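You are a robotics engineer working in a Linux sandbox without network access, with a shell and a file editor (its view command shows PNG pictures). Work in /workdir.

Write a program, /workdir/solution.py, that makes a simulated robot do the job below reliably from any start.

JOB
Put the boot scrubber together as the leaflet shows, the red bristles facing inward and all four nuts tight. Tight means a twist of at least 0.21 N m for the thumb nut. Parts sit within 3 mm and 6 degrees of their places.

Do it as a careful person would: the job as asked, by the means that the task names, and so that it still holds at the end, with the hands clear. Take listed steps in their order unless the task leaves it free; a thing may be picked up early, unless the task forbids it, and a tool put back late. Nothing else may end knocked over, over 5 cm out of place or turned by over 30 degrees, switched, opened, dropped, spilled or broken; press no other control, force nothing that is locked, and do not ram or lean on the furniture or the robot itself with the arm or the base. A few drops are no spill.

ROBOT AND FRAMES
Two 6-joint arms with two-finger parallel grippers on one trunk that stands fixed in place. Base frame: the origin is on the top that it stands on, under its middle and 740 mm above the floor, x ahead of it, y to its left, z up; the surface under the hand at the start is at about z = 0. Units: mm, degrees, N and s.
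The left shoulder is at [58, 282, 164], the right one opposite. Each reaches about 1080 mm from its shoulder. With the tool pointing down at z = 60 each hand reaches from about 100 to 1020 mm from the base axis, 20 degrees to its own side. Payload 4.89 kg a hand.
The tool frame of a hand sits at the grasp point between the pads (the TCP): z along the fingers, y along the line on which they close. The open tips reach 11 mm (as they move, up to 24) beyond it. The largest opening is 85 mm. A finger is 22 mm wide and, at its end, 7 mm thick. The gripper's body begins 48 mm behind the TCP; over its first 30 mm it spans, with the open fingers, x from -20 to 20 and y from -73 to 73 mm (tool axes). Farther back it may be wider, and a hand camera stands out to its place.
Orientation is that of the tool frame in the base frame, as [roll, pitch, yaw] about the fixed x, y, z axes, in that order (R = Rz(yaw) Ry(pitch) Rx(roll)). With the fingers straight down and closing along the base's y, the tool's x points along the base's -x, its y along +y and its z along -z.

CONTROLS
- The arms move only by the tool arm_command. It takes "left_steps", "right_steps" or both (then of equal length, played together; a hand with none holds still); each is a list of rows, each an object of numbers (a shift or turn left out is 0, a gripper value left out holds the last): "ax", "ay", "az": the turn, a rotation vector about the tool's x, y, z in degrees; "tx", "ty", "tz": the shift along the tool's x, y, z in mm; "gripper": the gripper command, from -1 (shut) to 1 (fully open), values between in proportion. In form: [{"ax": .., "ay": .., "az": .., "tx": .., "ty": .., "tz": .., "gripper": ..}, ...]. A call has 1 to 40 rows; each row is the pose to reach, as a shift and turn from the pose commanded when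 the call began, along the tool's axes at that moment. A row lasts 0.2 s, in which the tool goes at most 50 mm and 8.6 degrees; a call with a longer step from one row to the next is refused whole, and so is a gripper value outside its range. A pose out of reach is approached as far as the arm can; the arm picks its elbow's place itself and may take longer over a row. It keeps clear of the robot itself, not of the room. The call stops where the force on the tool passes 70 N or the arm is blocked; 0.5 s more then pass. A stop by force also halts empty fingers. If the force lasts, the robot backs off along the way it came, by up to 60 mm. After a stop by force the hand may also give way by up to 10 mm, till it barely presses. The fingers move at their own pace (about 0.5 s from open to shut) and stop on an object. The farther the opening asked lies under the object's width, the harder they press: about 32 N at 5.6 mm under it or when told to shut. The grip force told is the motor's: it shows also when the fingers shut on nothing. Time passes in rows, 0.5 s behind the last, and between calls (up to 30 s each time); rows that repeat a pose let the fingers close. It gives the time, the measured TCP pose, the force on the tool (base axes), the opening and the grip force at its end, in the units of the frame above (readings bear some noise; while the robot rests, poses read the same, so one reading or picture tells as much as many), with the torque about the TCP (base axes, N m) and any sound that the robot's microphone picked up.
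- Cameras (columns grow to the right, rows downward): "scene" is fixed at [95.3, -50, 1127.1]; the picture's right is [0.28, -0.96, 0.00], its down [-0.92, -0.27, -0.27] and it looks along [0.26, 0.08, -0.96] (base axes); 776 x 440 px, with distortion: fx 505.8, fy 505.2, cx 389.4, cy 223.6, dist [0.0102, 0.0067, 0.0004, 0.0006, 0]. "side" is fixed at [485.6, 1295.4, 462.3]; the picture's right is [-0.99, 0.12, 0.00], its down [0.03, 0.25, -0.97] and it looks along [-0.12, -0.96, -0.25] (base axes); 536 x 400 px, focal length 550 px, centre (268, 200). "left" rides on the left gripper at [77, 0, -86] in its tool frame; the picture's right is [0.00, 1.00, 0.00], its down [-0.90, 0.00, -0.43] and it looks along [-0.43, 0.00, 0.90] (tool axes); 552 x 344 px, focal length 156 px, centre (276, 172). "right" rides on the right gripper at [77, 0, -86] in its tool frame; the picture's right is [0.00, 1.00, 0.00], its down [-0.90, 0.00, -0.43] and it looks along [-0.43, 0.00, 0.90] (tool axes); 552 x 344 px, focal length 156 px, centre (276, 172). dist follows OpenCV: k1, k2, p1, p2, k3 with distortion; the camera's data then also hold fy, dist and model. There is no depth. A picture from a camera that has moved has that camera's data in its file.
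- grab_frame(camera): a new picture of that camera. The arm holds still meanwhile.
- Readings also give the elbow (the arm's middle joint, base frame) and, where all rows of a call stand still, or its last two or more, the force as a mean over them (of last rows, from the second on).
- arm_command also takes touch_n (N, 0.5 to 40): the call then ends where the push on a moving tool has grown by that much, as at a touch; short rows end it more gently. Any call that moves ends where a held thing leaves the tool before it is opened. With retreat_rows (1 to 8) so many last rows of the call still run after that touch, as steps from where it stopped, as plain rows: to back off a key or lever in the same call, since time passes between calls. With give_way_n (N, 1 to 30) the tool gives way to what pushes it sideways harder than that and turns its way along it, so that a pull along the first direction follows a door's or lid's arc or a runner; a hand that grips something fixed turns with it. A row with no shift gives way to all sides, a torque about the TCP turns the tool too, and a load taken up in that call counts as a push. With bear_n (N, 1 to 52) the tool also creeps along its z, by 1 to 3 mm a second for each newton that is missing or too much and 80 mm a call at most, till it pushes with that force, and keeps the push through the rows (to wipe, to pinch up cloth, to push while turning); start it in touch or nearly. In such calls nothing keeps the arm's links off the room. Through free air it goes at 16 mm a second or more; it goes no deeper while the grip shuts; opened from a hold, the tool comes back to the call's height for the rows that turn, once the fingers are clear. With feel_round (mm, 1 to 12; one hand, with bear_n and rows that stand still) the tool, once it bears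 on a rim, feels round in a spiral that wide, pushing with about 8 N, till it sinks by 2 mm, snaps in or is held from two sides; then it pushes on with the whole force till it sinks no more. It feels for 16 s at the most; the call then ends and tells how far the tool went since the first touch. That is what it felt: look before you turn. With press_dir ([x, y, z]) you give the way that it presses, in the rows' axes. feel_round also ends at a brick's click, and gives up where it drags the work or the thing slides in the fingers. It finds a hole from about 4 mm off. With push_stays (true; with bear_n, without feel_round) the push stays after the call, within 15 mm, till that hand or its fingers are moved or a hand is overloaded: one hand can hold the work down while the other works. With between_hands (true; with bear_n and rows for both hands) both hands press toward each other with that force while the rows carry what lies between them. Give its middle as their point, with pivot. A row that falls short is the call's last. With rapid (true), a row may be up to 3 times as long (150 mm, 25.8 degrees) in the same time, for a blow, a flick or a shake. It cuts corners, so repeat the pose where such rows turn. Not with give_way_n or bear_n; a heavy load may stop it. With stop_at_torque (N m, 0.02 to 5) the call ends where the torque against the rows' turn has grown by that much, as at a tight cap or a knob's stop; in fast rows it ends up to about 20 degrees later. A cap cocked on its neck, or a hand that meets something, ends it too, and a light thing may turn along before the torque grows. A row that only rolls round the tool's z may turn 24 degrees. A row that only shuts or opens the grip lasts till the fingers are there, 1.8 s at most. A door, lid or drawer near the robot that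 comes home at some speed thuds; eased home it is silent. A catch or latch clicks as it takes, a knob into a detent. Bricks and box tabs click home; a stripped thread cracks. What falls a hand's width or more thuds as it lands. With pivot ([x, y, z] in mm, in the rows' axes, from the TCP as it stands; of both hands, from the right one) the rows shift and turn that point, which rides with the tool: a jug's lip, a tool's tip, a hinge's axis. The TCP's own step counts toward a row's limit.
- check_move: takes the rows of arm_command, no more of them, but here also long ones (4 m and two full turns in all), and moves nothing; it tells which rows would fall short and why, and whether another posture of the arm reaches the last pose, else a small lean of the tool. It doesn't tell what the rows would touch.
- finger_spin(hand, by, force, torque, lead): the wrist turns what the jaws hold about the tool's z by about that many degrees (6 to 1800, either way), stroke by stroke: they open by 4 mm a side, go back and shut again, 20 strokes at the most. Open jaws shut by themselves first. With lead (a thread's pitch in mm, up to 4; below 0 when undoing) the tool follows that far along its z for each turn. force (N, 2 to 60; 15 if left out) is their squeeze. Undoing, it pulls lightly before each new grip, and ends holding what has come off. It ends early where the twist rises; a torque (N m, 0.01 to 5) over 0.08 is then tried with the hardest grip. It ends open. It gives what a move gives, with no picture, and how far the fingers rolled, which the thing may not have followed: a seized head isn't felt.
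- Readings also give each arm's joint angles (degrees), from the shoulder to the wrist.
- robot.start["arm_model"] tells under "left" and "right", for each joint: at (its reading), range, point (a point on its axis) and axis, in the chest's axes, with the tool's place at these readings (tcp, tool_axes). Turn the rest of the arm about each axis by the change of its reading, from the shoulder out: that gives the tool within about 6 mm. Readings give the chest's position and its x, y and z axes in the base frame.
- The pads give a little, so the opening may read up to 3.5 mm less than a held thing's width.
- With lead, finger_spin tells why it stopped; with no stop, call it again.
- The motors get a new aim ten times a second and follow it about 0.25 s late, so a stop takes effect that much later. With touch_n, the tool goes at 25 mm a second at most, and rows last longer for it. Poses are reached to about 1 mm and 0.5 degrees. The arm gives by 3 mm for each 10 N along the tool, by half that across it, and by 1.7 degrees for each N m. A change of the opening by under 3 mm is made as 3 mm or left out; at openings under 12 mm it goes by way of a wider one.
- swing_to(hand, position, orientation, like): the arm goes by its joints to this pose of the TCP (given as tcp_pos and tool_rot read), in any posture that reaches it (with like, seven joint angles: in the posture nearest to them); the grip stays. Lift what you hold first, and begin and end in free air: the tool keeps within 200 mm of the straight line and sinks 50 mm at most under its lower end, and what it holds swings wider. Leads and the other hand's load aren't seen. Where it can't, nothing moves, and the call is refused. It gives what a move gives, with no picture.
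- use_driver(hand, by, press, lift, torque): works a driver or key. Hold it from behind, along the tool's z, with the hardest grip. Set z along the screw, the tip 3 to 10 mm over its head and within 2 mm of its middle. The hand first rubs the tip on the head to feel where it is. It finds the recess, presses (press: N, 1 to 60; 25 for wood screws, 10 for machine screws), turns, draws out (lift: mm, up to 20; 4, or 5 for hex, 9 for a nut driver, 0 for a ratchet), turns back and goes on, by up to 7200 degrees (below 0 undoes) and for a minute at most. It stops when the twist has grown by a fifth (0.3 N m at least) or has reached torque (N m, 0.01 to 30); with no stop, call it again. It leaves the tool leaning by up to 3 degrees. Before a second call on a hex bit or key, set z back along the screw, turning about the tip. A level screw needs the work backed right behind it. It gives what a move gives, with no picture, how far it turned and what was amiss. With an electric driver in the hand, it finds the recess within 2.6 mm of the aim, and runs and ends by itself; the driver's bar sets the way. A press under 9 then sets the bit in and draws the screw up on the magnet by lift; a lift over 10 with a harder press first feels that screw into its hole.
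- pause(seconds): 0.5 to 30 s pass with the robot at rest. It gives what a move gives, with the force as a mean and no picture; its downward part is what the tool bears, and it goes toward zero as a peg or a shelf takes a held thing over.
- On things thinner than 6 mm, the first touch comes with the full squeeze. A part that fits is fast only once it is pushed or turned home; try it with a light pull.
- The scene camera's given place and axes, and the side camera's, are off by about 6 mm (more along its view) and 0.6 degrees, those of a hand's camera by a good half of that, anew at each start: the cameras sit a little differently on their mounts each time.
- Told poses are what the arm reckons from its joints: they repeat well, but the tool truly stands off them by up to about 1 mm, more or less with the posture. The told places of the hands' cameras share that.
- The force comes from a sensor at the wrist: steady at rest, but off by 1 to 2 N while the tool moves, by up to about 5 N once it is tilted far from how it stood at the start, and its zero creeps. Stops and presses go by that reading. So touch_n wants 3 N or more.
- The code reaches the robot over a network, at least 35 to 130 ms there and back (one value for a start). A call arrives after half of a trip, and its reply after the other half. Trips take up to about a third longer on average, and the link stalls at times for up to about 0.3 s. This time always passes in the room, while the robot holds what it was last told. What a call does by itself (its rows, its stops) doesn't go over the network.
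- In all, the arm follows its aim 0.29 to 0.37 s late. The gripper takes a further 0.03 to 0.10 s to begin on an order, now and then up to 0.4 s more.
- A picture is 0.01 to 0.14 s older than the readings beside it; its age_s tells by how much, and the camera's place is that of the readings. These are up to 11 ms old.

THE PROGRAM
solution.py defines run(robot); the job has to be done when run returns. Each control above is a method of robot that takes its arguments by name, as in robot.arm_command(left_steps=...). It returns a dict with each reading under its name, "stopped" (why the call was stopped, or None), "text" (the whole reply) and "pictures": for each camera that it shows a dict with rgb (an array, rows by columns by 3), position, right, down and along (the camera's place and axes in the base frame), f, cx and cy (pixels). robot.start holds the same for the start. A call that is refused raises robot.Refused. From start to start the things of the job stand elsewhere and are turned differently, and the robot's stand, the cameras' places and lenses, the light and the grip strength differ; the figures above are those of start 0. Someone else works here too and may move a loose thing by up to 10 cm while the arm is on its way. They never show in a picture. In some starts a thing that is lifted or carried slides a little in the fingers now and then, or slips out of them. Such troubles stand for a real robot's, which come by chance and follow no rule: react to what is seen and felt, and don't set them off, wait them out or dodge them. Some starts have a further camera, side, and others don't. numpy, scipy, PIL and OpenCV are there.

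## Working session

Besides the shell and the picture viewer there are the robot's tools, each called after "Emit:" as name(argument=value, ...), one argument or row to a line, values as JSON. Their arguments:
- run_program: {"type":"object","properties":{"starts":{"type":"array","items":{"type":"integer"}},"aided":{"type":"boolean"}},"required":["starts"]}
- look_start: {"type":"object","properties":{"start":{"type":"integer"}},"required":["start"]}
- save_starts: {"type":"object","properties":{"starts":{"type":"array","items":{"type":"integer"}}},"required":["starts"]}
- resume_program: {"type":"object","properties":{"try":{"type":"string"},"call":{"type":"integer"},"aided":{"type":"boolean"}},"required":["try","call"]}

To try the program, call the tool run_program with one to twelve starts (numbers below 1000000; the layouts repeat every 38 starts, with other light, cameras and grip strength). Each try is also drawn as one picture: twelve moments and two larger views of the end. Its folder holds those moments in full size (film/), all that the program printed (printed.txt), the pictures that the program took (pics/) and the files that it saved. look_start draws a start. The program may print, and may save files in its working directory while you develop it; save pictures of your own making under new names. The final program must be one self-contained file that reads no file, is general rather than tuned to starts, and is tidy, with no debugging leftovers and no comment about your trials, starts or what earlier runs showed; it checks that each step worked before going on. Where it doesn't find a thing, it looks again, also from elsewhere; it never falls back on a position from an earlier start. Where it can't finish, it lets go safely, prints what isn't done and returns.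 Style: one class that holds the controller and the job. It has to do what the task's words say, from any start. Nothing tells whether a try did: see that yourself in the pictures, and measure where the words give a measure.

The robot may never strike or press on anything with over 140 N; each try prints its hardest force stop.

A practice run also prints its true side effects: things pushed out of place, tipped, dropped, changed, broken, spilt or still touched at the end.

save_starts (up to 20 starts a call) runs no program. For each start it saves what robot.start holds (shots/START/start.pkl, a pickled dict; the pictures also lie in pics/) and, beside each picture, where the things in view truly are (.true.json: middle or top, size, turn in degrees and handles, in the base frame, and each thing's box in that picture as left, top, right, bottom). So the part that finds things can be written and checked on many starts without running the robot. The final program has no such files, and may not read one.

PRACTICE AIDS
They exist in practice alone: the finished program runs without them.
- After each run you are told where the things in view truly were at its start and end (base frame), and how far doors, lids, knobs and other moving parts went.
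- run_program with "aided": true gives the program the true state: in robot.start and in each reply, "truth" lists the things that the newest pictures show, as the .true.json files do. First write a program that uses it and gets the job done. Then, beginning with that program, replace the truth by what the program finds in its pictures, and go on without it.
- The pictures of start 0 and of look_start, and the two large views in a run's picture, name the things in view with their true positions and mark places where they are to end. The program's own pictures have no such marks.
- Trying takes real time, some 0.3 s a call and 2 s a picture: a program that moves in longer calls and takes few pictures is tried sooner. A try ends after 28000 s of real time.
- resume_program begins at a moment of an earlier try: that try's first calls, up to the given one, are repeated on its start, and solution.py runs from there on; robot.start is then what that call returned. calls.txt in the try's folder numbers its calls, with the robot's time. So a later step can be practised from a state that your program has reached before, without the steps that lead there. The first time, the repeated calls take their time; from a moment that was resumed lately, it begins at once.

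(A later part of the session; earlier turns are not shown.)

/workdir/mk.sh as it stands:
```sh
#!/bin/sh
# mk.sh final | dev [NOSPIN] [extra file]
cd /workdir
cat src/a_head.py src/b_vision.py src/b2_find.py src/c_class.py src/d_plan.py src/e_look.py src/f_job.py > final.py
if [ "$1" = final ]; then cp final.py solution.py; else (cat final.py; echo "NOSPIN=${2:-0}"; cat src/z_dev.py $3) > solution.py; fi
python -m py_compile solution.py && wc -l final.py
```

```bash
cd /workdir && cat src/b_vision.py src/b2_find.py
```

```text
# ------------------------------------------------------------------------ seeing
# Things are found by drawing their models into a hand camera's view and shifting them until the
# drawing agrees with the picture. Colours are relative to the grey of the bench.

# Material: red, green, blue, and how much darker and brighter than that it may look.
MATERIALS = {
    "bench": (1, 1, 1, 0.7, 1.2), "green": (0.25, 0.37, 0.29, 0.2, 1.6), "print": (0.85, 0.86, 0.76, 0.7, 1.6),
    "mirror": (1.1, 1.1, 1.1, 0.1, 2.3), "steel": (1.26, 1.26, 1.3, 0.65, 2.4), "dark": (0.22, 0.21, 0.2, 0.1, 2.2),
    "wood": (1.2, 0.84, 0.41, 0.35, 1.6), "brown": (0.42, 0.24, 0.1, 0.3, 1.6), "red": (0.85, 0.15, 0.12, 0.3, 1.7),
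    "brass": (1.36, 1.09, 0.4, 0.4, 1.8), "paper": (1.5, 1.45, 1.35, 0.5, 1.8),
}
# Red, green and blue are compared as brightness and two hues; brightness varies most and counts least.
CHANNELS = np.array([[0.2, 0.7, 0.45], [0.2, 0.0, -0.9], [0.2, -0.7, 0.45]], np.float32)
COLOURS = np.array([values[:3] for values in MATERIALS.values()], np.float32) @ CHANNELS
TRACE, FAINT, LIKELY, CLEAR = 0.22, 0.4, 0.55, 0.7
GAINS = np.array([values[3:] for values in MATERIALS.values()])


def box(material, length, width, bottom, top, x=0.0, y=0.0, is_round=False):
    return Record(material=list(MATERIALS).index(material), pose=frame(x, y, (bottom + top) / 2),
                  half=np.array([length, width, top - bottom]) / 2, round=is_round)


def rod(material, diameter, bottom, top, x=0.0, y=0.0):
    return box(material, diameter, diameter, bottom, top, x, y, True)


MODELS = {
    "base": [box("green", 249, 224, 0, 14, y=-20.5), box("green", 150, 14, 14, 35, y=-106),
             box("print", 112, 10, 15, 16, y=-123)]
            + [rod("steel", 7.2, STUD_TOP - 3, STUD_TOP, x, y) for x, y in STUDS],
    "holder": [box("wood", 160, 40, 0, 6), box("wood", 152, 16, 6, 24), box("brown", 142, 7, 23, 24.1)],
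    "leaflet": [box("paper", 2, LEAFLET_SIZE[0], 0, LEAFLET_SIZE[1])],
    "sole brush": [box("wood", 130, 36, 0, 21), box("brown", 124, 31, 21, 42)],
    "mud plate": [box("mirror", 140, 5, 0, 44), box("mirror", 128, 5, 44, 51), box("steel", 124, 5, 51, 52)],
    "spacer sleeve": [rod("mirror", 22, 0.5, 45.5), rod("steel", 21.8, 0, 46), rod("dark", 10, -0.1, 46.1)],
    "side brush": [box("wood", 160, 28, 0, 36, y=-13), box("red", 152, 25, 2, 34, y=13.5)]
                  + [rod("dark", 9.5, -0.1, 36.1, x, -13) for x in (-58, 58)],
    "thumb nut": [rod("dark", 32, 1, 18), rod("brass", 15, 0, 19), rod("dark", 8, -0.1, 19.1)],
}
CORNERS = np.array(list(itertools.product((-1, 1), repeat=3)))


def placed(solids, pose):
    return [Record(**{**vars(solid), "pose": pose @ solid.pose}) for solid in solids]


def arm_solids(hand, state):
    """Rods that cover the foot, shoulder and upper arm, and the stand."""
    solids = []
    for start, end, radius in arm_links(hand, state[None]).trunk:
        start, end = (point[0] * [1, SIDE[hand], 1] for point in (start, end))
        pose = frame(*start)
        pose[:3, :3] = Rotation.align_vectors([end - start], [UP])[0].as_matrix()
        solids += placed([rod("dark", 2 * radius, -0.4 * radius, norm(end - start) + 0.6 * radius)], pose)
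    return solids


def nudged(pose, change):
    """The pose shifted by change[:3] and turned by change[3:], both along its own axes."""
    step = frame(*change[:3])
    step[:3, :3] = Rotation.from_rotvec(change[3:], degrees=True).as_matrix()
    return pose @ step


def camera_of(view):
    return nudged(view.told, view.mount)


def project(view, points):
    local = apply(np.linalg.inv(camera_of(view)), points)
    return local[..., :2] / np.maximum(local[..., 2:], 5) * view.focal + view.centre


def corners_of(solids):
    return np.concatenate([apply(solid.pose, CORNERS * solid.half) for solid in solids])


def window_of(view, solids, margin):
    pixels = project(view, corners_of(solids))
    low, high = (np.clip(end, 0, view.rays.shape[1::-1]).astype(int) for end in (pixels.min(0) - margin, pixels.max(0) + margin + 2))
    return np.s_[low[1]:high[1], low[0]:high[0]]


def cast(view, solids, window=np.s_[0:, 0:]):
    """For each pixel of the window: the depth of the nearest solid and which face of which material it shows."""
    camera = camera_of(view)
    depth = np.zeros(view.rays.shape[:2], np.float32)
    depth[window] = np.inf
    face = np.zeros(depth.shape, np.uint8)
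    for solid in solids:
        patch = window_of(view, [solid], 1)
        inside = depth[patch] > 0
        local = np.linalg.inv(solid.pose) @ camera
        eye, rays = local[:3, 3] / solid.half, view.rays[patch][inside] @ local[:3, :3].T / solid.half + 1e-12
        middle, reach = -eye / rays, 1 / np.abs(rays)
        if solid.round:
            square = rays[:, 0] ** 2 + rays[:, 1] ** 2
            middle[:, 0] = middle[:, 1] = -rays[:, :2] @ eye[:2] / square
            spread = middle[:, 0] ** 2 - (eye[:2] @ eye[:2] - 1) / square
            reach[:, 0] = reach[:, 1] = np.sign(spread) * np.sqrt(np.abs(spread))
        entry = (middle - reach).max(1)
        hit = (entry > 0) & (entry < np.minimum((middle + reach).min(1), depth[patch][inside]))
        inside[inside] = hit
        depth[patch][inside] = entry[hit]
        face[patch][inside] = 3 * solid.material + (middle - reach)[hit].argmax(1)
    return depth[window], face[window]


def blurred(image, sigma):
    return cv2.GaussianBlur(image.astype(np.float32), (0, 0), sigma)


def grown(mask, by):
    disc = cv2.getStructuringElement(cv2.MORPH_ELLIPSE, (2 * int(by) + 1,) * 2)
    return cv2.dilate(mask.astype(np.uint8), disc) > 0


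def make_view(picture, mount, tool, opening, body, scene):
    """A picture made ready for measuring: without the robot, and evenly lit like a grey bench."""
    height, width = picture["rgb"].shape[:2]
    told = frame(*picture["position"])
    told[:3, :3] = Rotation.from_matrix(np.array([picture[key] for key in ("right", "down", "along")]).T).as_matrix()
    view = Record(told=told, mount=mount, tool=tool, focal=picture["f"], centre=np.array([picture["cx"], picture["cy"]]) - 0.5)
    pixels = np.dstack(np.meshgrid(np.arange(width), np.arange(height)))
    dither = pixels @ np.array([[0.7549, 0.4142], [0.5698, 0.7321]]) % 1 - 0.5
    view.rays = np.dstack([(pixels + dither - view.centre) / view.focal, np.ones((height, width))])

    tip = tip_reach(opening)
    gripper = [box("dark", 42, 160, -130, -46)]
    for side in (-1, 1):
        gripper += [box("dark", 24, 15, tip - 40, tip + 1, y=side * (opening / 2 + 7.5)),
                    box("dark", 42, 45 + opening / 4, -60, tip - 35, y=side * (25 + 3 * opening / 8))]
    hidden = np.isfinite(cast(view, placed(gripper, tool) + body)[0])
    view.valid = ~hidden

    camera = camera_of(view)
    rays = view.rays @ camera[:3, :3].T
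    ground = camera[:2, 3] + rays[..., :2] * camera[2, 3] / np.maximum(-rays[..., 2:], 0.01)
    bench = ~grown(hidden | np.isfinite(cast(view, scene)[0]), 3) & on_bench(ground)
    bench |= bench.sum() < 500
    rgb = picture["rgb"].astype(np.float32) + 1
    smooth = blurred(rgb, 1.5)
    light = smooth.mean(-1)
    bench &= light > 0.55 * np.percentile(light[bench], 75)
    tint = np.median((smooth / light[..., None])[bench], axis=0)
    bench &= norm(smooth / light[..., None] - tint) < 0.09
    level = np.median(light[bench])
    for sigma, tolerance in ((25, 0.6), (9, 0.3)):
        even = bench & (np.abs(np.log(light / level)) < tolerance)
        level = (blurred(light * even, sigma) + 0.03 * level) / (blurred(even, sigma) + 0.03)
    view.image = (rgb / tint / level[..., None]).astype(np.float32) @ CHANNELS
    return view


def painted(faces, seen, zone, sigma, leeway=1.0):
    """The faces in their materials' colours, each as bright as it is seen."""
    present = np.unique(faces)
    cover = np.array([blurred(faces == face, np.hypot(sigma, 0.6)) for face in present])
    material = present // 3 % len(MATERIALS)
    colours, shares = COLOURS[material], cover[:, zone]
    gains = np.linalg.solve(shares @ shares.T * (colours @ colours.T) + 0.01 * np.eye(len(present)),
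                            (shares @ seen[zone] * colours).sum(1) + 0.01)
    gains = np.clip(gains, GAINS[material, 0] / leeway, GAINS[material, 1] * leeway)
    return np.tensordot(cover, colours * gains[:, None], (0, 0))


def compare(view, solids, scene, sigma):
    """Draws the solids into the scene and sets the drawing beside the picture; None if too little is in view."""
    window = window_of(view, solids, 3 * sigma + 4)
    (depth, faces), (scene_depth, scene_faces) = cast(view, solids, window), cast(view, scene, window)
    own = depth < scene_depth
    if min(own.shape) < 5 or (own & view.valid[window]).sum() < 25:
        return None
    zone = grown(own, 2 * sigma + 1) & ~grown(~view.valid[window], sigma)
    seen = blurred(view.image[window], sigma)
    drawn = painted(np.where(own, faces + 3 * len(MATERIALS), scene_faces), seen, zone, sigma)
    nearest = ndimage.distance_transform_edt(~own, return_distances=False, return_indices=True)
    depth = ndimage.minimum_filter(depth[tuple(nearest)], 3)
    pixels = project(view, corners_of(solids))
    framed = np.prod(np.ptp(np.clip(pixels, 0, view.rays.shape[1::-1]), axis=0) / np.ptp(pixels, axis=0))
    return Record(seen=seen, drawn=drawn, zone=zone, scene_faces=scene_faces,
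                  points=(view.rays[window] * depth[..., None])[zone], shown=view.valid[window][own].mean() * framed)


def in_sight(view, solids):
    """Which share of the solids is in the picture and not behind the robot."""
    match = compare(view, solids, [], 1.0)
    return match.shown if match else 0.0


def likeness(view, solids, scene):
    """Which share of the picture's difference from the known scene the solids explain (1 at best)."""
    match = compare(view, solids, scene, 1.0)
    if match is None:
        return 0.0
    without = painted(match.scene_faces, match.seen, match.zone, 1.0, leeway=5)
    rest, whole = (((match.seen - image)[match.zone] ** 2).mean() + 2.5e-4 for image in (match.drawn, without))
    return (1 - rest / whole) * min(1.0, 0.4 + match.shown)


def align(views, model, pose, freedoms, scene=(), sigmas=(3, 2, 1.4, 1, 1, 1), mount=None):
    """The pose at which the model agrees best with the views.

    freedoms: rows of shifts and turns along the pose's axes that it may make. A camera mount that
    the views share is corrected along with the pose if it is given.
    """
    count = len(freedoms)
    for sigma in sigmas:
        slopes, errors = [], []
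        for view in views:
            match = compare(view, placed(model, pose), scene, sigma)
            if match is None:
                continue
            down, right = (slope[match.zone] for slope in np.gradient(match.drawn, axis=(0, 1)))
            x, y, z = match.points.T[..., None]
            pull = np.dstack([right, down, -(right * x + down * y) / z]) * (view.focal / z)[..., None]
            to_model = np.linalg.inv(pose) @ camera_of(view)
            push = -pull @ to_model[:3, :3].T
            slope = np.dstack([push, np.radians(np.cross(apply(to_model, match.points)[:, None], push))]) @ freedoms.T
            if mount is not None:
                slope = np.dstack([slope, pull, np.radians(np.cross(match.points[:, None], pull))])
            error = (match.seen - match.drawn)[match.zone]
            trust = 1 / np.hypot(1, norm(error) / (2.5 * np.sqrt((error ** 2).sum(1).mean())))
            slopes.append((slope * trust[:, None, None]).reshape(-1, slope.shape[-1]))
            errors.append((error * trust[:, None]).ravel())
        if not slopes:
            break
        slopes, errors = np.concatenate(slopes), np.concatenate(errors)
        change = np.linalg.solve(slopes.T @ slopes + 1e-4 * np.eye(slopes.shape[1]), slopes.T @ errors)
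        pose = nudged(pose, np.clip(change[:count], -8, 8) @ freedoms)
        if mount is not None:
            mount += change[count:]
    return pose


def sliding(pose, turning=True):
    """The freedoms of a thing that rests on something level."""
    axes = pose[:3, :3]
    return np.array([np.r_[axes[0], 0, 0, 0], np.r_[axes[1], 0, 0, 0], np.r_[0, 0, 0, axes[2]]])[:2 + turning]


def resting(kind, period, width=0, tip=0.0, pitch=0, roll=0, releases=(), extra=(), glint=0.0):
    """One way in which a thing can lie on a level surface; its pose is given from the point under its middle.

    period: the turn after which it looks the same; width: across the fingers; tip: the height to which
    they reach down; releases: each a pitch and roll at which to let go of it so that it lies better;
    glint: the share of its look that is reflections, which the model doesn't draw.
    """
    model = MODELS[kind] + list(extra)
    corners = corners_of(placed(model, frame(pitch=pitch, roll=roll)))
    low, high = corners.min(0), corners.max(0)
    return Record(kind=kind, model=model, pose=frame(*-(low + high)[:2] / 2, -low[2], 0, pitch, roll), size=high - low,
                  period=period, width=width, tip=tip, upright=not (pitch or roll), lean=pitch / 2, glint=glint,
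                  releases=[*releases, (pitch, roll)], cell=np.clip(norm(high - low) / 45, 1.6, 6), stencils=[])


BASE = resting("base", 360)
RESTS = [
    resting("sole brush", 180, 36, 11),
    resting("sole brush", 360, 45, 20, roll=95, releases=[(0, 30)]),
    resting("sole brush", 180, 36, 24, roll=180, releases=[(0, 118), (0, -118)]),
    resting("mud plate", 180, 5, 29.5, releases=[(0, 45), (0, -45)], extra=placed(MODELS["holder"], frame(z=-HOLDER_FLOOR))),
    resting("mud plate", 360, 52, 0.3, roll=90),
    resting("spacer sleeve", 1, 22, 28),
    resting("spacer sleeve", 180, 22, 3, pitch=90, releases=[(0, 0), (180, 0)], glint=0.2),
    resting("side brush", 360, 54, 9.5),
    resting("side brush", 180, 36, 14, roll=90, releases=[(0, 30), (0, 150)]),
    resting("side brush", 180, 36, 30, roll=-90, releases=[(0, -30), (0, -150)]),
    resting("thumb nut", 1, 33, 3.5),
    resting("thumb nut", 180, 33, 4, pitch=90, releases=[(0, 0), (180, 0)]),
]


def upright(kind, pose):
    return Record(kind=kind, rest=next(rest for rest in RESTS if rest.kind == kind), pose=pose)


def grasp_states(part, leans=(0,), slides=(0,), lift=0):
    """Tool states that hold the part where it lies, with the fingers' lowest corners at the same height."""
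    rest = part.rest
    local = np.array([[slide, 0, rest.tip + lift + 10 + 7 * np.sin(np.radians(abs(lean))), turn, lean, 0]
                      for turn in range(0, 360, 15 if rest.period == 1 else 180) for lean in leans for slide in slides])
    states = state_of(part.pose @ np.linalg.inv(rest.pose) @ tool_frame(backed(local, tip_reach(rest.width) - 10)))
    states = np.concatenate([states + [0, 0, 0, turn, 0, 0] for turn in (-360, 0, 360)])
    return states[np.abs(states[:, 3]) < 290]


def middle_of(part):
    return apply(part.pose, [0, 0, KIT[part.kind].size[2] / 2])


def floor_of(part):
    """The height of what the part lies on."""
    return (part.pose @ np.linalg.inv(part.rest.pose))[2, 3]


def solids_of(things):
    return [solid for thing in things for solid in placed(thing.rest.model, thing.pose)]


def stencils(rest):
    """How the thing looks on the bench from straight above, for each of its turns."""
    if not rest.stencils:
        reach = int(norm(rest.size[:2]) / 2 / rest.cell) + 4
        cells = np.dstack(np.meshgrid(*[np.arange(-reach, reach + 1)] * 2))
        above = Record(told=frame(z=1e4, roll=180), mount=np.zeros(6), focal=1e4 / rest.cell, centre=reach,
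                       rays=np.dstack([cells * rest.cell / 1e4, np.ones(cells.shape[:2])]))
        for yaw in range(0, rest.period, 12):
            depth, faces = cast(above, placed(rest.model, frame(yaw=yaw) @ rest.pose))
            zone = grown(np.isfinite(depth), 3)
            pattern = blurred(COLOURS[faces // 3], 0.8)
            pattern = (pattern - (COLOURS[0] if rest.size[0] > 100 else pattern[zone].mean(0))) * zone[..., None]
            rest.stencils.append((yaw, pattern / np.linalg.norm(pattern), zone.astype(np.float32)))
    return rest.stencils


def sample(view, image, points):
    """What the image shows at a grid of points, 0 where they are out of sight."""
    pixels = project(view, points).astype(np.float32)
    return cv2.remap((image.T * view.valid.T).T.astype(np.float32), pixels, None, cv2.INTER_LINEAR)


def guesses(view, news, rest, middle, radius, floor, count):
    """The poses at which the picture, laid flat, looks most like the thing."""
    steps = np.arange(-radius - rest.size[0] / 2, radius + rest.size[0] / 2, rest.cell)
    height = floor + rest.size[2] * (1 if rest.period == 1 else 0.1 if rest.kind == "base" else 0.5)
    grid = np.dstack([*np.meshgrid(middle[0] + steps, middle[1] - steps), np.full((len(steps),) * 2, height)])
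    flat = sample(view, news, grid)
    energy = (flat ** 2).sum(-1) + 0.002
    scores = np.array([cv2.matchTemplate(np.pad(flat, [(len(zone) // 2,) * 2] * 2 + [(0, 0)]), pattern, cv2.TM_CCORR)
                       / np.sqrt(cv2.filter2D(energy, -1, zone)) for _, pattern, zone in stencils(rest)])
    best = scores.max(0) * (norm(grid[..., :2] - middle[:2]) < radius) * on_bench(grid)
    peaks = np.argwhere((best == ndimage.maximum_filter(best, 15)) & (best > 0.2))
    for row, column in sorted(peaks, key=lambda peak: -best[tuple(peak)])[:count]:
        yaw = rest.stencils[scores[:, row, column].argmax()][0]
        for turn in range(0, rest.period, 90 if rest.kind == "base" else 180):
            yield frame(*grid[row, column, :2], floor, yaw + turn) @ rest.pose


def on_bench(points):
    return (np.abs(points[..., :2] - BENCH_MIDDLE) < BENCH_HALF).all(-1)


def find_things(view, rests, scene, middle, radius, floors=(0.0,), count=6):
    """Whatever the view may show round the middle, apart from the known scene."""
    depth, faces = cast(view, scene)
    news = view.image - COLOURS[0]
    news[np.isfinite(depth) & (norm(blurred(view.image - COLOURS[faces // 3], 1.5)) < 0.3)] = 0
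    found = []
    for rest, floor in itertools.product(rests, floors):
        for pose in guesses(view, news, rest, middle, radius, floor, count):
            pose = align([view], rest.model, pose, sliding(pose, rest.period > 1), scene,
                         (4, 3, 3, 2, 1.4, 1, 1) if rest.size[0] > 100 else (2, 1.4, 1, 1, 1))
            score = likeness(view, placed(rest.model, pose), scene) / (1 - rest.glint)
            if score > FAINT:
                found.append(Record(kind=rest.kind, rest=rest, pose=pose, score=score, stray=False))
    return found


def merged(view, known, found):
    """The known and the newly found things; of two that claim the same part of the picture, the surer one."""
    things = known + found
    covers = [np.isfinite(cast(view, solids_of([thing]))[0]) for thing in things]
    areas = np.array([cover.sum() + 1 for cover in covers])
    kept = []
    for i in np.argsort([-thing.score for thing in things] - 0.05 * np.log(areas)):
        if all(max(i, k) < len(known) or (covers[i] & covers[k]).sum() < 0.4 * min(areas[i], areas[k]) for k in kept):
            kept.append(i)
    return [things[i] for i in kept]


def find_leaflet(views):
    """How sure, and the frame of the leaflet's lower edge: where its paper is brighter than the bench and the drawings."""
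    half = LEAFLET_SIZE[0] / 2
    pairs = [((0, y, 7), (0, y, -7)) for y in np.linspace(12 - half, half - 12, 8)]
    pairs += [((0, side * (half - 6), z), (0, side * (half + 7), z)) for side in (-1, 1) for z in (15, 60, 110, 160)]
    pairs += [((0, y + right, z + up), (0, y, z)) for y in (-150, -50, 50, 150) for z in (62, 192)
              for right, up in ((-50, 38), (50, 38), (30, -38))]
    bright, dark = np.array(pairs, float).transpose(1, 0, 2)
    best = (0.0, frame(510))
    for step, spans, yaws in ((7, (25, 50), (-8, -4, 0, 4, 8)), (2, (6, 6), range(-3, 4))):
        places = best[1][:3, 3] + step * np.array(list(itertools.product(*[range(-n, n + 1) for n in spans], [0])))
        for yaw in yaw_of(best[1]) + np.array(yaws):
            both = [places[:, None] + apply(frame(yaw=yaw, pitch=LEAFLET_LEAN), points) for points in (bright, dark)]
            contrast, count = 0, 0
            for view in views:
                paper, beside = (sample(view, view.image[..., 0] + 1, points) for points in both)
                seen = np.minimum(paper, beside) > 1
                contrast += seen * np.clip(np.minimum(paper - beside, paper - 1.4) / 0.12, -1, 1)
                count += seen
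            scores = (contrast / (count + 0.3)).mean(1)
            best = max(best, (scores.max(), frame(*places[scores.argmax()], yaw)), key=lambda pair: pair[0])
    return best


def imprint(view, solids):
    """Points on and just round the solids, in the tool frame, and how they look."""
    match = compare(view, solids, [], 1.0)
    every = np.s_[::len(match.points) // 1500 + 1]
    points = apply(camera_of(view), match.points[every])
    return Record(points=apply(np.linalg.inv(view.tool), points), looks=sample(view, detail(view), points[None])[0])


def detail(view):
    return blurred(view.image, 0.9) - 0.8 * blurred(view.image, 4)


def slip(view, before, is_round):
    """The move in the tool frame that a held thing has plainly made since its imprint was taken."""
    image, best = detail(view), np.array([0.0, 7.0, 0.0])
    for step, spans in ((1.5, (2, 10, 6)), (0.5, (3, 4, 3))):
        spans = np.multiply(spans, [not is_round, 1, not is_round])
        tries = best + step * np.array(list(itertools.product(*[range(-n, n + 1) for n in spans])))
        moves = [frame(x, 0, z + 12, pitch=pitch) @ frame(z=-12) for x, z, pitch in tries]
        looks = sample(view, image, np.array([apply(view.tool @ move, before.points) for move in moves]))
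        now, then = (unit((a - a.mean(-2, keepdims=True)).reshape(-1, before.looks.size)) for a in (looks, before.looks))
        scores = now @ then[0] - np.abs(tries) @ [0.008, 0.002, 0.008]
        best = tries[scores.argmax()]
    x, z, pitch = best * (np.abs(best) >= 2) * (scores.max() > FAINT)
    return frame(x, 0, z + 12, pitch=pitch) @ frame(z=-12)
```

```bash
cd /workdir && ./mk.sh dev 0
```

```text
1323 final.py
```

Emit:
run_program(
  starts=[38,40,41,42,46,47,48,49],
  aided=true,
)

```text
start 38: the program ran to its end; ended at 1390 s after 558 calls; force stops 0; side effects: none; picture: runs/013_start38/film.png
truly, at the start (base frame, mm): boot scrubber base middle [392.0, -10.0, 57.0], turned -83.0 degrees; sole brush middle [181.0, 128.0, 23.0], turned -109.0 degrees; sole brush middle [636.0, 327.0, 23.0], turned 155.0 degrees; sole brush middle [320.0, 425.0, 23.0], turned 118.0 degrees; mud plate middle [365.0, 242.0, 32.0], turned -63.0 degrees; side brush middle [427.0, -208.0, 18.0], turned -80.0 degrees; side brush middle [408.0, -324.0, 18.0], turned -68.0 degrees; spacer sleeve middle [543.0, 217.0, 23.0], turned 104.0 degrees; spacer sleeve middle [474.0, 272.0, 23.0], turned -42.0 degrees; spacer sleeve middle [414.0, 354.0, 23.0], turned -66.0 degrees; spacer sleeve middle [255.0, 257.0, 23.0], turned -134.0 degrees; thumb nut middle [87.0, -144.0, 10.0], turned 69.0 degrees; thumb nut middle [576.0, -391.0, 10.0], turned 50.0 degrees; thumb nut middle [283.0, -205.0, 10.0], turned -177.0 degrees; thumb nut middle [303.0, -463.0, 10.0], turned -107.0 degrees; leaflet middle [645.0, -96.0, 133.0], turned -88.0 degrees
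truly, at the end (base frame, mm): boot scrubber base middle [392.0, -11.0, 57.0], turned -83.0 degrees; sole brush middle [355.0, -15.0, 39.0], turned -83.0 degrees; sole brush middle [469.0, -1.0, 39.0], turned 97.0 degrees; sole brush middle [412.0, -8.0, 39.0], turned 97.0 degrees; mud plate middle [307.0, -21.0, 42.0], turned -83.0 degrees; side brush middle [401.0, 79.0, 80.0], turned -83.0 degrees; side brush middle [423.0, -95.0, 80.0], turned 97.0 degrees; spacer sleeve middle [343.0, 85.0, 39.0], turned 120.0 degrees; spacer sleeve middle [482.0, -100.0, 39.0], turned -35.0 degrees; spacer sleeve middle [366.0, -115.0, 39.0], turned -60.0 degrees; spacer sleeve middle [458.0, 98.0, 39.0], turned -127.0 degrees; thumb nut middle [458.0, 98.0, 107.0], turned 62.0 degrees; thumb nut middle [366.0, -114.0, 107.0], turned 40.0 degrees; thumb nut middle [481.0, -100.0, 107.0], turned 177.0 degrees; thumb nut middle [342.0, 84.0, 107.0], turned -115.0 degrees

start 40: the program ran to its end; ended at 808 s after 507 calls; force stops 0; side effects: none; picture: runs/013_start40/film.png
truly, at the start (base frame, mm): boot scrubber base middle [402.0, 194.0, 57.0], turned -95.0 degrees; sole brush middle [275.0, 435.0, 23.0], turned -90.0 degrees; sole brush middle [131.0, 576.0, 23.0], turned 153.0 degrees; sole brush middle [377.0, 379.0, 23.0], turned -170.0 degrees; mud plate middle [489.0, 454.0, 32.0], turned -90.0 degrees; side brush middle [383.0, 1.0, 18.0], turned -89.0 degrees; side brush middle [376.0, -86.0, 18.0], turned -78.0 degrees; spacer sleeve middle [559.0, 541.0, 23.0], turned 167.0 degrees; spacer sleeve middle [354.0, 517.0, 23.0], turned 143.0 degrees; spacer sleeve middle [357.0, 565.0, 23.0], turned 107.0 degrees; spacer sleeve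 middle [167.0, 352.0, 23.0], turned -69.0 degrees; thumb nut middle [169.0, 66.0, 10.0], turned 53.0 degrees; thumb nut middle [372.0, -220.0, 10.0], turned -162.0 degrees; thumb nut middle [543.0, -143.0, 10.0], turned 63.0 degrees; thumb nut middle [180.0, -72.0, 10.0], turned -173.0 degrees; leaflet middle [639.0, 110.0, 133.0], turned -90.0 degrees
truly, at the end (base frame, mm): boot scrubber base middle [402.0, 194.0, 57.0], turned -95.0 degrees; sole brush middle [365.0, 198.0, 39.0], turned -95.0 degrees; sole brush middle [422.0, 193.0, 39.0], turned -95.0 degrees; sole brush middle [480.0, 187.0, 39.0], turned -95.0 degrees; mud plate middle [317.0, 202.0, 42.0], turned -95.0 degrees; side brush middle [383.0, 1.0, 18.0], turned -89.0 degrees; side brush middle [376.0, -86.0, 18.0], turned -78.0 degrees; spacer sleeve middle [489.0, 287.0, 39.0], turned 169.0 degrees; spacer sleeve middle [355.0, 98.0, 39.0], turned 137.0 degrees; spacer sleeve middle [472.0, 88.0, 39.0], turned 102.0 degrees; spacer sleeve middle [167.0, 352.0, 23.0], turned -69.0 degrees; thumb nut middle [169.0, 66.0, 10.0], turned 53.0 degrees; thumb nut middle [372.0, -220.0, 10.0], turned -162.0 degrees; thumb nut middle [543.0, -143.0, 10.0], turned 63.0 degrees; thumb nut middle [180.0, -72.0, 10.0], turned -173.0 degrees
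Stopped: a spacer sleeve would not go into its place. Not fitted: 1 x spacer sleeve, 2 x side brush, 4 x thumb nut.

start 41: the program ran to its end; ended at 1548 s after 655 calls; force stops 0; side effects: none; picture: runs/013_start41/film.png
truly, at the start (base frame, mm): boot scrubber base middle [367.0, -91.0, 57.0], turned 92.0 degrees; sole brush middle [549.0, 310.0, 23.0], turned 30.0 degrees; sole brush middle [376.0, 144.0, 23.0], turned -177.0 degrees; sole brush middle [241.0, 371.0, 23.0], turned 174.0 degrees; mud plate middle [490.0, 135.0, 32.0], turned -90.0 degrees; side brush middle [429.0, -298.0, 18.0], turned -87.0 degrees; side brush middle [437.0, -381.0, 18.0], turned 83.0 degrees; spacer sleeve middle [148.0, 83.0, 23.0], turned -54.0 degrees; spacer sleeve middle [211.0, -10.0, 23.0], turned 139.0 degrees; spacer sleeve middle [249.0, 141.0, 23.0], turned -90.0 degrees; spacer sleeve middle [335.0, 302.0, 23.0], turned -87.0 degrees; thumb nut middle [194.0, -420.0, 10.0], turned -91.0 degrees; thumb nut middle [489.0, -558.0, 10.0], turned 44.0 degrees; thumb nut middle [246.0, -560.0, 10.0], turned 86.0 degrees; thumb nut middle [473.0, -488.0, 10.0], turned -3.0 degrees; slotted holder middle [490.0, 135.0, 12.0], turned -90.0 degrees
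truly, at the end (base frame, mm): boot scrubber base middle [365.0, -92.0, 57.0], turned 91.0 degrees; sole brush middle [403.0, -91.0, 39.0], turned 92.0 degrees; sole brush middle [287.0, -93.0, 39.0], turned -88.0 degrees; sole brush middle [345.0, -92.0, 39.0], turned 91.0 degrees; mud plate middle [451.0, -89.0, 42.0], turned -89.0 degrees; side brush middle [348.0, -180.0, 80.0], turned 91.0 degrees; side brush middle [343.0, -4.0, 80.0], turned -89.0 degrees; spacer sleeve middle [290.0, -194.0, 39.0], turned -52.0 degrees; spacer sleeve middle [406.0, -191.0, 39.0], turned 144.0 degrees; spacer sleeve middle [401.0, 10.0, 39.0], turned -90.0 degrees; spacer sleeve middle [285.0, 6.0, 39.0], turned -85.0 degrees; thumb nut middle [405.0, -191.0, 107.0], turned -115.0 degrees; thumb nut middle [400.0, 9.0, 107.0], turned 19.0 degrees; thumb nut middle [289.0, -194.0, 107.0], turned 61.0 degrees; thumb nut middle [284.0, 6.0, 107.0], turned -29.0 degrees

start 42: the program ran to its end; ended at 1509 s after 676 calls; force stops 0; side effects: none; picture: runs/013_start42/film.png
truly, at the start (base frame, mm): boot scrubber base middle [221.0, -109.0, 57.0], turned -90.0 degrees; sole brush middle [208.0, 173.0, 23.0], turned -90.0 degrees; sole brush middle [110.0, 271.0, 23.0], turned -134.0 degrees; sole brush middle [312.0, 347.0, 23.0], turned -22.0 degrees; mud plate middle [423.0, 140.0, 32.0], turned -76.0 degrees; side brush middle [330.0, -298.0, 18.0], turned -90.0 degrees; side brush middle [324.0, -421.0, 18.0], turned 78.0 degrees; spacer sleeve middle [236.0, 76.0, 23.0], turned 122.0 degrees; spacer sleeve middle [401.0, 264.0, 23.0], turned 179.0 degrees; spacer sleeve middle [155.0, 110.0, 23.0], turned 46.0 degrees; spacer sleeve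 middle [271.0, 230.0, 23.0], turned 167.0 degrees; thumb nut middle [19.0, -289.0, 10.0], turned 152.0 degrees; thumb nut middle [89.0, -281.0, 10.0], turned 144.0 degrees; thumb nut middle [229.0, -575.0, 10.0], turned 174.0 degrees; thumb nut middle [336.0, -509.0, 10.0], turned 29.0 degrees; leaflet middle [526.0, -192.0, 133.0], turned -90.0 degrees
truly, at the end (base frame, mm): boot scrubber base middle [220.0, -110.0, 57.0], turned -90.0 degrees; sole brush middle [298.0, -110.0, 39.0], turned -90.0 degrees; sole brush middle [240.0, -109.0, 39.0], turned -90.0 degrees; sole brush middle [182.0, -109.0, 39.0], turned -90.0 degrees; mud plate middle [134.0, -109.0, 42.0], turned -90.0 degrees; side brush middle [241.0, -197.0, 80.0], turned 90.0 degrees; side brush middle [241.0, -21.0, 80.0], turned -90.0 degrees; spacer sleeve middle [184.0, -210.0, 39.0], turned 121.0 degrees; spacer sleeve middle [298.0, -210.0, 39.0], turned 179.0 degrees; spacer sleeve middle [298.0, -9.0, 39.0], turned 46.0 degrees; spacer sleeve middle [182.0, -10.0, 39.0], turned 165.0 degrees; thumb nut middle [299.0, -209.0, 107.0], turned 123.0 degrees; thumb nut middle [182.0, -10.0, 107.0], turned 104.0 degrees; thumb nut middle [298.0, -9.0, 107.0], turned 151.0 degrees; thumb nut middle [183.0, -210.0, 107.0], turned 22.0 degrees

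start 46: the program ran to its end; ended at 1527 s after 719 calls; force stops 0; side effects: none; picture: runs/013_start46/film.png
truly, at the start (base frame, mm): boot scrubber base middle [276.0, 6.0, 57.0], turned -94.0 degrees; sole brush middle [194.0, 199.0, 23.0], turned -5.0 degrees; sole brush middle [284.0, 425.0, 23.0], turned 3.0 degrees; sole brush middle [275.0, 284.0, 23.0], turned 23.0 degrees; mud plate middle [391.0, 283.0, 32.0], turned -90.0 degrees; side brush middle [56.0, -249.0, 18.0], turned 88.0 degrees; side brush middle [242.0, -247.0, 18.0], turned -70.0 degrees; spacer sleeve middle [470.0, 178.0, 23.0], turned -75.0 degrees; spacer sleeve middle [504.0, 353.0, 23.0], turned -164.0 degrees; spacer sleeve middle [30.0, 161.0, 23.0], turned -128.0 degrees; spacer sleeve middle [507.0, 278.0, 23.0], turned 79.0 degrees; thumb nut middle [181.0, -344.0, 10.0], turned -101.0 degrees; thumb nut middle [58.0, -106.0, 10.0], turned 68.0 degrees; thumb nut middle [310.0, -400.0, 10.0], turned -80.0 degrees; thumb nut middle [380.0, -303.0, 10.0], turned 151.0 degrees; leaflet middle [535.0, -163.0, 133.0], turned -89.0 degrees
truly, at the end (base frame, mm): boot scrubber base middle [276.0, 6.0, 57.0], turned -94.0 degrees; sole brush middle [239.0, 9.0, 39.0], turned 86.0 degrees; sole brush middle [295.0, 4.0, 39.0], turned 86.0 degrees; sole brush middle [354.0, 0.0, 39.0], turned 86.0 degrees; mud plate middle [190.0, 12.0, 42.0], turned -94.0 degrees; side brush middle [302.0, 92.0, 80.0], turned -94.0 degrees; side brush middle [290.0, -84.0, 80.0], turned 86.0 degrees; spacer sleeve middle [231.0, -91.0, 39.0], turned -79.0 degrees; spacer sleeve middle [347.0, -100.0, 39.0], turned -168.0 degrees; spacer sleeve middle [247.0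, 108.0, 39.0], turned -133.0 degrees; spacer sleeve middle [362.0, 100.0, 39.0], turned 79.0 degrees; thumb nut middle [231.0, -91.0, 107.0], turned -123.0 degrees; thumb nut middle [346.0, -100.0, 107.0], turned 47.0 degrees; thumb nut middle [246.0, 108.0, 107.0], turned -111.0 degrees; thumb nut middle [361.0, 99.0, 107.0], turned 134.0 degrees

start 47: the program ran to its end; ended at 612 s after 389 calls; force stops 0; side effects: none; picture: runs/013_start47/film.png
truly, at the start (base frame, mm): boot scrubber base middle [230.0, 1.0, 57.0], turned 13.0 degrees; sole brush middle [166.0, 199.0, 23.0], turned -20.0 degrees; sole brush middle [514.0, 394.0, 23.0], turned -168.0 degrees; sole brush middle [316.0, 223.0, 23.0], turned -97.0 degrees; mud plate middle [390.0, 235.0, 32.0], turned -90.0 degrees; side brush middle [315.0, -193.0, 18.0], turned -91.0 degrees; side brush middle [328.0, -281.0, 18.0], turned -79.0 degrees; spacer sleeve middle [177.0, 419.0, 23.0], turned 58.0 degrees; spacer sleeve middle [243.0, 291.0, 23.0], turned -70.0 degrees; spacer sleeve middle [276.0, 384.0, 23.0], turned 84.0 degrees; spacer sleeve middle [483.0, 304.0, 23.0], turned 178.0 degrees; thumb nut middle [139.0, -208.0, 10.0], turned -155.0 degrees; thumb nut middle [229.0, -425.0, 10.0], turned 129.0 degrees; thumb nut middle [458.0, -342.0, 10.0], turned 13.0 degrees; thumb nut middle [77.0, -195.0, 10.0], turned 89.0 degrees; leaflet middle [535.0, -52.0, 133.0], turned -87.0 degrees
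truly, at the end (base frame, mm): boot scrubber base middle [230.0, 1.0, 57.0], turned 13.0 degrees; sole brush middle [225.0, 21.0, 39.0], turned 13.0 degrees; sole brush middle [212.0, 77.0, 39.0], turned -167.0 degrees; sole brush middle [238.0, -36.0, 39.0], turned -167.0 degrees; mud plate middle [492.0, 495.0, 3.0], turned 166.0 degrees; side brush middle [315.0, -193.0, 18.0], turned -91.0 degrees; side brush middle [328.0, -281.0, 18.0], turned -79.0 degrees; spacer sleeve middle [177.0, 419.0, 23.0], turned 58.0 degrees; spacer sleeve middle [243.0, 291.0, 23.0], turned -70.0 degrees; spacer sleeve middle [276.0, 384.0, 23.0], turned 84.0 degrees; spacer sleeve middle [483.0, 304.0, 23.0], turned 178.0 degrees; thumb nut middle [139.0, -208.0, 10.0], turned -155.0 degrees; thumb nut middle [229.0, -425.0, 10.0], turned 129.0 degrees; thumb nut middle [458.0, -342.0, 10.0], turned 13.0 degrees; thumb nut middle [77.0, -195.0, 10.0], turned 89.0 degrees
Stopped: a mud plate was not found. Not fitted: 1 x mud plate, 4 x spacer sleeve, 2 x side brush, 4 x thumb nut.

start 48: the program ran to its end; ended at 468 s after 368 calls; force stops 1, the hardest at 183 N; side effects: none; picture: runs/013_start48/film.png
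truly, at the start (base frame, mm): boot scrubber base middle [190.0, 154.0, 57.0], turned -96.0 degrees; sole brush middle [155.0, 578.0, 23.0], turned -55.0 degrees; sole brush middle [357.0, 592.0, 23.0], turned 131.0 degrees; sole brush middle [286.0, 426.0, 23.0], turned 94.0 degrees; mud plate middle [456.0, 435.0, 32.0], turned -67.0 degrees; side brush middle [416.0, 25.0, 18.0], turned -86.0 degrees; side brush middle [438.0, -65.0, 18.0], turned 99.0 degrees; spacer sleeve middle [493.0, 615.0, 23.0], turned 126.0 degrees; spacer sleeve middle [363.0, 495.0, 23.0], turned -153.0 degrees; spacer sleeve middle [537.0, 470.0, 23.0], turned 21.0 degrees; spacer sleeve middle [421.0, 296.0, 23.0], turned 5.0 degrees; thumb nut middle [110.0, -78.0, 10.0], turned -124.0 degrees; thumb nut middle [313.0, -50.0, 10.0], turned 124.0 degrees; thumb nut middle [253.0, -52.0, 10.0], turned 5.0 degrees; thumb nut middle [367.0, -203.0, 10.0], turned 160.0 degrees; leaflet middle [647.0, 121.0, 133.0], turned -91.0 degrees
truly, at the end (base frame, mm): boot scrubber base middle [201.0, 156.0, 57.0], turned -100.0 degrees; sole brush middle [155.0, 578.0, 23.0], turned -55.0 degrees; sole brush middle [357.0, 592.0, 23.0], turned 131.0 degrees; sole brush middle [278.0, 143.0, 39.0], turned 80.0 degrees; mud plate middle [456.0, 435.0, 32.0], turned -67.0 degrees; side brush middle [416.0, 25.0, 18.0], turned -86.0 degrees; side brush middle [438.0, -65.0, 18.0], turned 99.0 degrees; spacer sleeve middle [493.0, 615.0, 23.0], turned 126.0 degrees; spacer sleeve middle [363.0, 495.0, 23.0], turned -153.0 degrees; spacer sleeve middle [537.0, 470.0, 23.0], turned 21.0 degrees; spacer sleeve middle [421.0, 296.0, 23.0], turned 5.0 degrees; thumb nut middle [110.0, -78.0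, 10.0], turned -124.0 degrees; thumb nut middle [313.0, -50.0, 10.0], turned 124.0 degrees; thumb nut middle [253.0, -52.0, 10.0], turned 5.0 degrees; thumb nut middle [367.0, -203.0, 10.0], turned 160.0 degrees; slotted holder middle [456.0, 435.0, 12.0], turned -67.0 degrees
Stopped: a sole brush would not go into its place. Not fitted: 2 x sole brush, 1 x mud plate, 4 x spacer sleeve, 2 x side brush, 4 x thumb nut.

start 49: the program ran to its end; ended at 1482 s after 641 calls; force stops 0; side effects: none; picture: runs/013_start49/film.png
truly, at the start (base frame, mm): boot scrubber base middle [342.0, -40.0, 57.0], turned -92.0 degrees; sole brush middle [221.0, 398.0, 23.0], turned 39.0 degrees; sole brush middle [111.0, 49.0, 23.0], turned -92.0 degrees; sole brush middle [321.0, 234.0, 23.0], turned -86.0 degrees; mud plate middle [440.0, 215.0, 32.0], turned -102.0 degrees; side brush middle [369.0, -242.0, 18.0], turned 80.0 degrees; side brush middle [345.0, -363.0, 18.0], turned -92.0 degrees; spacer sleeve middle [375.0, 234.0, 23.0], turned 167.0 degrees; spacer sleeve middle [537.0, 214.0, 23.0], turned -34.0 degrees; spacer sleeve middle [386.0, 357.0, 23.0], turned 36.0 degrees; spacer sleeve middle [171.0, 205.0, 23.0], turned 174.0 degrees; thumb nut middle [117.0, -171.0, 10.0], turned 55.0 degrees; thumb nut middle [106.0, -235.0, 10.0], turned 43.0 degrees; thumb nut middle [261.0, -462.0, 10.0], turned -21.0 degrees; thumb nut middle [221.0, -330.0, 10.0], turned -57.0 degrees; leaflet middle [587.0, -121.0, 133.0], turned -94.0 degrees
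truly, at the end (base frame, mm): boot scrubber base middle [341.0, -40.0, 57.0], turned -92.0 degrees; sole brush middle [361.0, -42.0, 39.0], turned 88.0 degrees; sole brush middle [419.0, -44.0, 39.0], turned -92.0 degrees; sole brush middle [303.0, -39.0, 39.0], turned -93.0 degrees; mud plate middle [255.0, -37.0, 42.0], turned -92.0 degrees; side brush middle [364.0, 47.0, 80.0], turned -92.0 degrees; side brush middle [357.0, -129.0, 80.0], turned 88.0 degrees; spacer sleeve middle [415.0, -143.0, 39.0], turned 165.0 degrees; spacer sleeve middle [300.0, -138.0, 39.0], turned -38.0 degrees; spacer sleeve middle [424.0, 57.0, 39.0], turned 36.0 degrees; spacer sleeve middle [307.0, 61.0, 39.0], turned 170.0 degrees; thumb nut middle [300.0, -139.0, 107.0], turned 40.0 degrees; thumb nut middle [416.0, -143.0, 107.0], turned 28.0 degrees; thumb nut middle [307.0, 61.0, 107.0], turned -44.0 degrees; thumb nut middle [423.0, 57.0, 107.0], turned -88.0 degrees
```

```bash
cd /workdir; N=14 python ev.py 013 40 47 48
```

```text
== 013_start40
29 216 set_aside L -> True
35 263 NOWAY L [211 579 93 2] [56 615 106 -28 20 0] 2
37 281 NOWAY L [219 528 93 -28 -40 0] [438 -308 105 -150 -40 0] 2
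38 303 set_aside L -> True
47 409 TEXT the L tool went since the first touch: [-0.6, -0.7, -0.7]
65 541 INSPECT R <spa5 [381 -263 23] 0 0.69> -75.00 -> None
66 559 INSPECT L <spa5 [167 351 23] 0 0.72> -45.00 -> None
68 576 INSPECT L <spa5 [492 67 44] 0 0.49> -45.00 -> None
70 595 INSPECT L <spa5 [472 88 44] 0 0.60> -45.00 -> None
72 618 PICK L <spa6 [396 50 11] -5 0.59> (-100,-58) [399 38 85 105] w 85.2 direct None
73 635 INSPECT R <spa6 [396 50 11] -5 0.59> 0.00 -> None
74 648 INSPECT R <spa5 [556 48 23] 0 0.74> 0.00 -> None
75 655 INSPECT R <spa6 [425 49 11] -5 0.61> 0.00 -> None
76 673 INSPECT L <spa6 [316 163 11] 101 0.63> 0.00 -> None
89 808 END 7 cpu 254
== 013_start47
39 293 TEXT the L tool went since the first touch: [-1.7, 1.5, 0.0] | 3 (L hand): it sank and bears again, or is held from two sid
40 296 LOWER_IN L (0,-106) 4 proud 41.8 force [0.3, 0.1, -2.4]
41 320 TEXT the L tool went since the first touch: [-1.2, 0.9, -0.3]
42 323 LOWER_IN L (0,-106) 6 proud 41.8 force [-0.7, -0.2, -3.3]
43 347 TEXT the L tool went since the first touch: [0.5, -1.3, -0.6]
44 350 LOWER_IN L (0,-106) 9 proud 42.5 force [-0.9, -0.1, -3.0]
44 350 INSERT L (0,-106)
44 350 NOWAY L [250 -84 106 14 -1 2] [341 -432 105 -120 0 45] 2
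44 362 SHORT [-12 5.2 0.3 1.6 -0.2 -0.2] [477 421 195 -30 0 45]
44 363 TEXT 5 (L hand): the held thing L the tool;
44 363 SHORT [51.6 4.3 52.2 -82.8 0.2 35.7] [400 420 130 76]
44 363 SET_ASIDE L
47 384 INSPECT L <mud4 [493 498 3] 166 0.50> 166.29 -> None
52 422 INSPECT L <mud4 [491 492 3] -14 0.64> -14.01 -> None
73 611 END 3 cpu 211
== 013_start48
0 22 TEXT 4 (L hand): the force on the tool passed its limit at 183 N (the readings are from after the stop);
0 22 SHORT [-16.8 24.4 0.1 0.1 0 0.2] [231 124 40 0]
0 24 drag L [211 152.8 16 ] [20.5 -28.6 0 ] 25 -> None
0 36 TEXT the L upper arm leant on something, up to 45 N | hardest press of base, trunk or arm so far: 44 N | 6 (L hand): the arm 
0 43 TEXT the L upper arm leant on something, up to 12 N | hardest press of base, trunk or arm so far: 44 N
0 49 TEXT hardest press of base, trunk or arm so far: 44 N
0 50 TEXT pause hardest press of base, trunk or arm so far: 44 N
1 52 TEXT the L upper arm leant on something, up to 27 N | hardest press of base, trunk or arm so far: 44 N | 2 (L hand): the arm 
1 58 TEXT the L upper arm leant on something, up to 34 N | hardest press of base, trunk or arm so far: 44 N
1 63 TEXT the L upper arm leant on something, up to 15 N | hardest press of base, trunk or arm so far: 44 N
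1 64 TEXT pause the L upper arm leant on something, up to 10 N | hardest press of base, trunk or arm so far: 44 N
2 66 TEXT the L upper arm leant on something, up to 106 N | hardest press of base, trunk or arm so far: 81 N | 3 (L hand): the arm
2 68 TEXT the L upper arm leant on something, up to 71 N | hardest press of base, trunk or arm so far: 81 N | 6 (L hand): the arm 
2 69 TEXT the L upper arm leant on something, up to 59 N | hardest press of base, trunk or arm so far: 81 N | 2 (L hand): the arm 
27 468 END 1 cpu 423
```

```bash
cd /workdir && N=8 W=110 python ev.py 013 38 41 42 46 49
```

```text
== 013_start38
24 180 TEXT the L tool went since the first touch: [-1.4, 0.7, -4.9] | 3 (L hand): it sank and bears again, or
64 516 TEXT the R tool went since the first touch: [-0.3, 0.4, -3.1]
89 1187 set_aside R -> True
94 1389 END 14 cpu 135
== 013_start41
24 188 TEXT the L tool went since the first touch: [-0.5, 1.2, -5.0] | 3 (L hand): it sank and bears again, or
29 231 TEXT the L tool went since the first touch: [-0.5, 0.8, -7.1] | 3 (L hand): it sank and bears again, or
34 272 set_aside L -> True
38 312 TEXT the L tool went since the first touch: [-0.4, 1.1, -5.6] | 3 (L hand): it sank and bears again, or
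48 410 TEXT the L tool went since the first touch: [-0.9, 2.2, -2.5]
70 606 INSPECT R <sid7 [429 -298 18] -177 0.91> 2.59 -> None
74 650 set_aside R -> True
93 1112 set_aside R -> True
107 1548 END 14 cpu 182
== 013_start42
24 177 TEXT the L tool went since the first touch: [-0.4, -0.6, -4.0] | 3 (L hand): it sank and bears again, o
29 226 TEXT the L tool went since the first touch: [-0.4, 1.1, -4.7] | 3 (L hand): it sank and bears again, or
34 275 set_aside L -> True
38 316 TEXT the L tool went since the first touch: [-0.5, 0.5, -4.2] | 3 (L hand): it sank and bears again, or
43 356 TEXT the L tool went since the first touch: [-0.4, 1.0, -0.2] | 3 (L hand): it sank and bears again, or
82 821 PICK R <thu10 [229 -575 10] 0 0.91> (100,58) [244 -579 102 -15 -10 0] w 40.0 direct None
86 861 set_aside R -> True
92 1047 INSPECT R <thu10 [229 -575 10] 0 0.91> -15.00 -> None
110 1509 END 14 cpu 171
== 013_start46
24 181 TEXT the L tool went since the first touch: [0.2, -0.1, -1.4] | 3 (L hand): it sank and bears again, or
34 262 set_aside L -> True
38 303 TEXT the L tool went since the first touch: [-0.9, -0.6, -4.5] | 3 (L hand): it sank and bears again, o
66 519 SHOWS R <> [247.1 -245.4 0.1 -160.1] 3.50 True d 5.4 like 0.12
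66 519 PICK R <sid7 [247 -245 18] -160 0.85> (87,0) [247 -246 105 20] w 72.0 direct None
70 556 TEXT the R tool went since the first touch: [-2.4, 0.2, -52.9] | 3 (R hand): it sank and bears again, o
72 577 NOWAY L [105 -252 83 -3] [64 -250 105 -3] 2
73 588 SHOWS L <> [63.9 -249.3 0.1 -2.6] 3.50 True d 5.3 like -4.32
107 1527 END 14 cpu 186
== 013_start49
21 137 INSPECT L <sol0 [112 51 22] 86 0.88> -93.65 -> None
35 252 set_aside L -> True
39 294 TEXT the L tool went since the first touch: [-0.6, -1.9, -5.2] | 3 (L hand): it sank and bears again, o
44 335 TEXT the L tool went since the first touch: [-0.6, 0.8, -0.3] | 3 (L hand): it sank and bears again, or
64 524 TEXT the L tool went since the first touch: [-0.4, -0.7, -79.4]
87 1011 INSPECT L <thu10 [503 435 10] 0 0.50> -135.00 -> None
91 1051 set_aside R -> True
95 1083 TEXT the R tool went since the first touch: [0.0, 0.0, -0.2] | 3 (R hand): it sank and bears again, or
105 1482 END 14 cpu 198
```

```bash
cd /workdir && ALL=1 FROM=64 N=14 W=200 python ev.py 013 40; grep -n "survey" runs/013_start40/dev.txt | cut -c1-700; ALL=1 FROM=36 N=12 W=220 python ev.py 013 47
```

```text
== 013_start40
64 528 shows L <> [488.8 287.1 16 -95.2] 6.00 False -> True d 0.8 like 0.81
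64 528 insert L (-100,58) -> True
64 528 fit sleeve (-100,58) -> None
65 541 review 170 2.8s + -
65 541 INSPECT R <spa5 [381 -263 23] 0 0.69> -75.00 -> None
66 559 review 170 2.8s + -
66 559 INSPECT L <spa5 [167 351 23] 0 0.72> -45.00 -> None
67 565 review 240 3.6s + <spa5 [492 67 44] 0 0.49> -
68 576 review 170 6.1s + -
68 576 INSPECT L <spa5 [492 67 44] 0 0.49> -45.00 -> None
69 586 review 240 5.5s + <spa6 [415 51 11] -5 0.57> <spa5 [472 88 44] 0 0.60> -
70 595 review 170 5.6s + -
70 595 INSPECT L <spa5 [472 88 44] 0 0.60> -45.00 -> None
71 606 review 170 6.1s + <spa6 [396 50 11] -5 0.59> -
89 808 END 7 cpu 254
6:10 45 survey right -> None <sid7 [375 -86  18] -168 0.95> <sid7 [383  -1  18] -180 0.94> <thu10 [ 372 -221   10] 0 0.93> <thu10 [ 545 -143   10] 0 0.91> <thu10 [180 -72  10] 0 0.91>
11:20 120 survey left -> None <sid7 [375 -86  18] -168 0.95> <sid7 [383  -1  18] -180 0.94> <thu10 [ 372 -221   10] 0 0.93> <thu10 [180 -72  10] 0 0.91> <thu10 [ 545 -143   10] 0 0.91> <thu10 [169  66  10] 0 0.79> <mud3 [490 452  32] 90 0.94> <spa5 [560 541  23] 0 0.90> <sol0 [375 378  22] 8 0.90> <spa5 [354 517  23] 0 0.90> <sol0 [134 576  22] 152 0.90> <spa5 [357 565  23] 0 0.89> <sol0 [277 437  22] 91 0.85>
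== 013_start47
36 263 review 170 2.4s + <mud3 [390 235 32] 90 0.91> -
36 263 inspect L <mud3 [391 236 32] 90 0.88> 89.91 -> <mud3 [390 235 32] 90 0.91> true [-0.4 0.3 0 ] tilt 0 yaw -90.0
37 268 shows L <> [390.4 234.7 6 90 ] 3.50 True -> True d 1.0 like 0.91
38 277 pick L <mud3 [390 235 32] 90 0.91> (0,-106) -> True [391 234 124 90] w 4.8 direct True
39 284 follow_load L -> <> slid [0] 0.0 w 4.8 true [-0.3 -0.1 -21 ] tilt 0 yaw -167.0
39 284 base_stayed L <> -> True d 0.5 like 0.72
39 293 TEXT the L tool went since the first touch: [-1.7, 1.5, 0.0] | 3 (L hand): it sank and bears again, or is held from two sides;
40 295 follow_load L -> <> slid [0] 0.0 w 4.8 true [0.3 -0.3 -20.7] tilt 1 yaw -167.0
40 296 LOWER_IN L (0,-106) 4 proud 41.8 force [0.3, 0.1, -2.4]
41 299 follow_load L -> <> slid [0] 0.0 w 4.8 true [0 0.2 -20.3] tilt 1 yaw -167.0
41 299 base_stayed L <> -> True d 0.4 like 0.74
41 320 TEXT the L tool went since the first touch: [-1.2, 0.9, -0.3]
73 611 END 3 cpu 211
```

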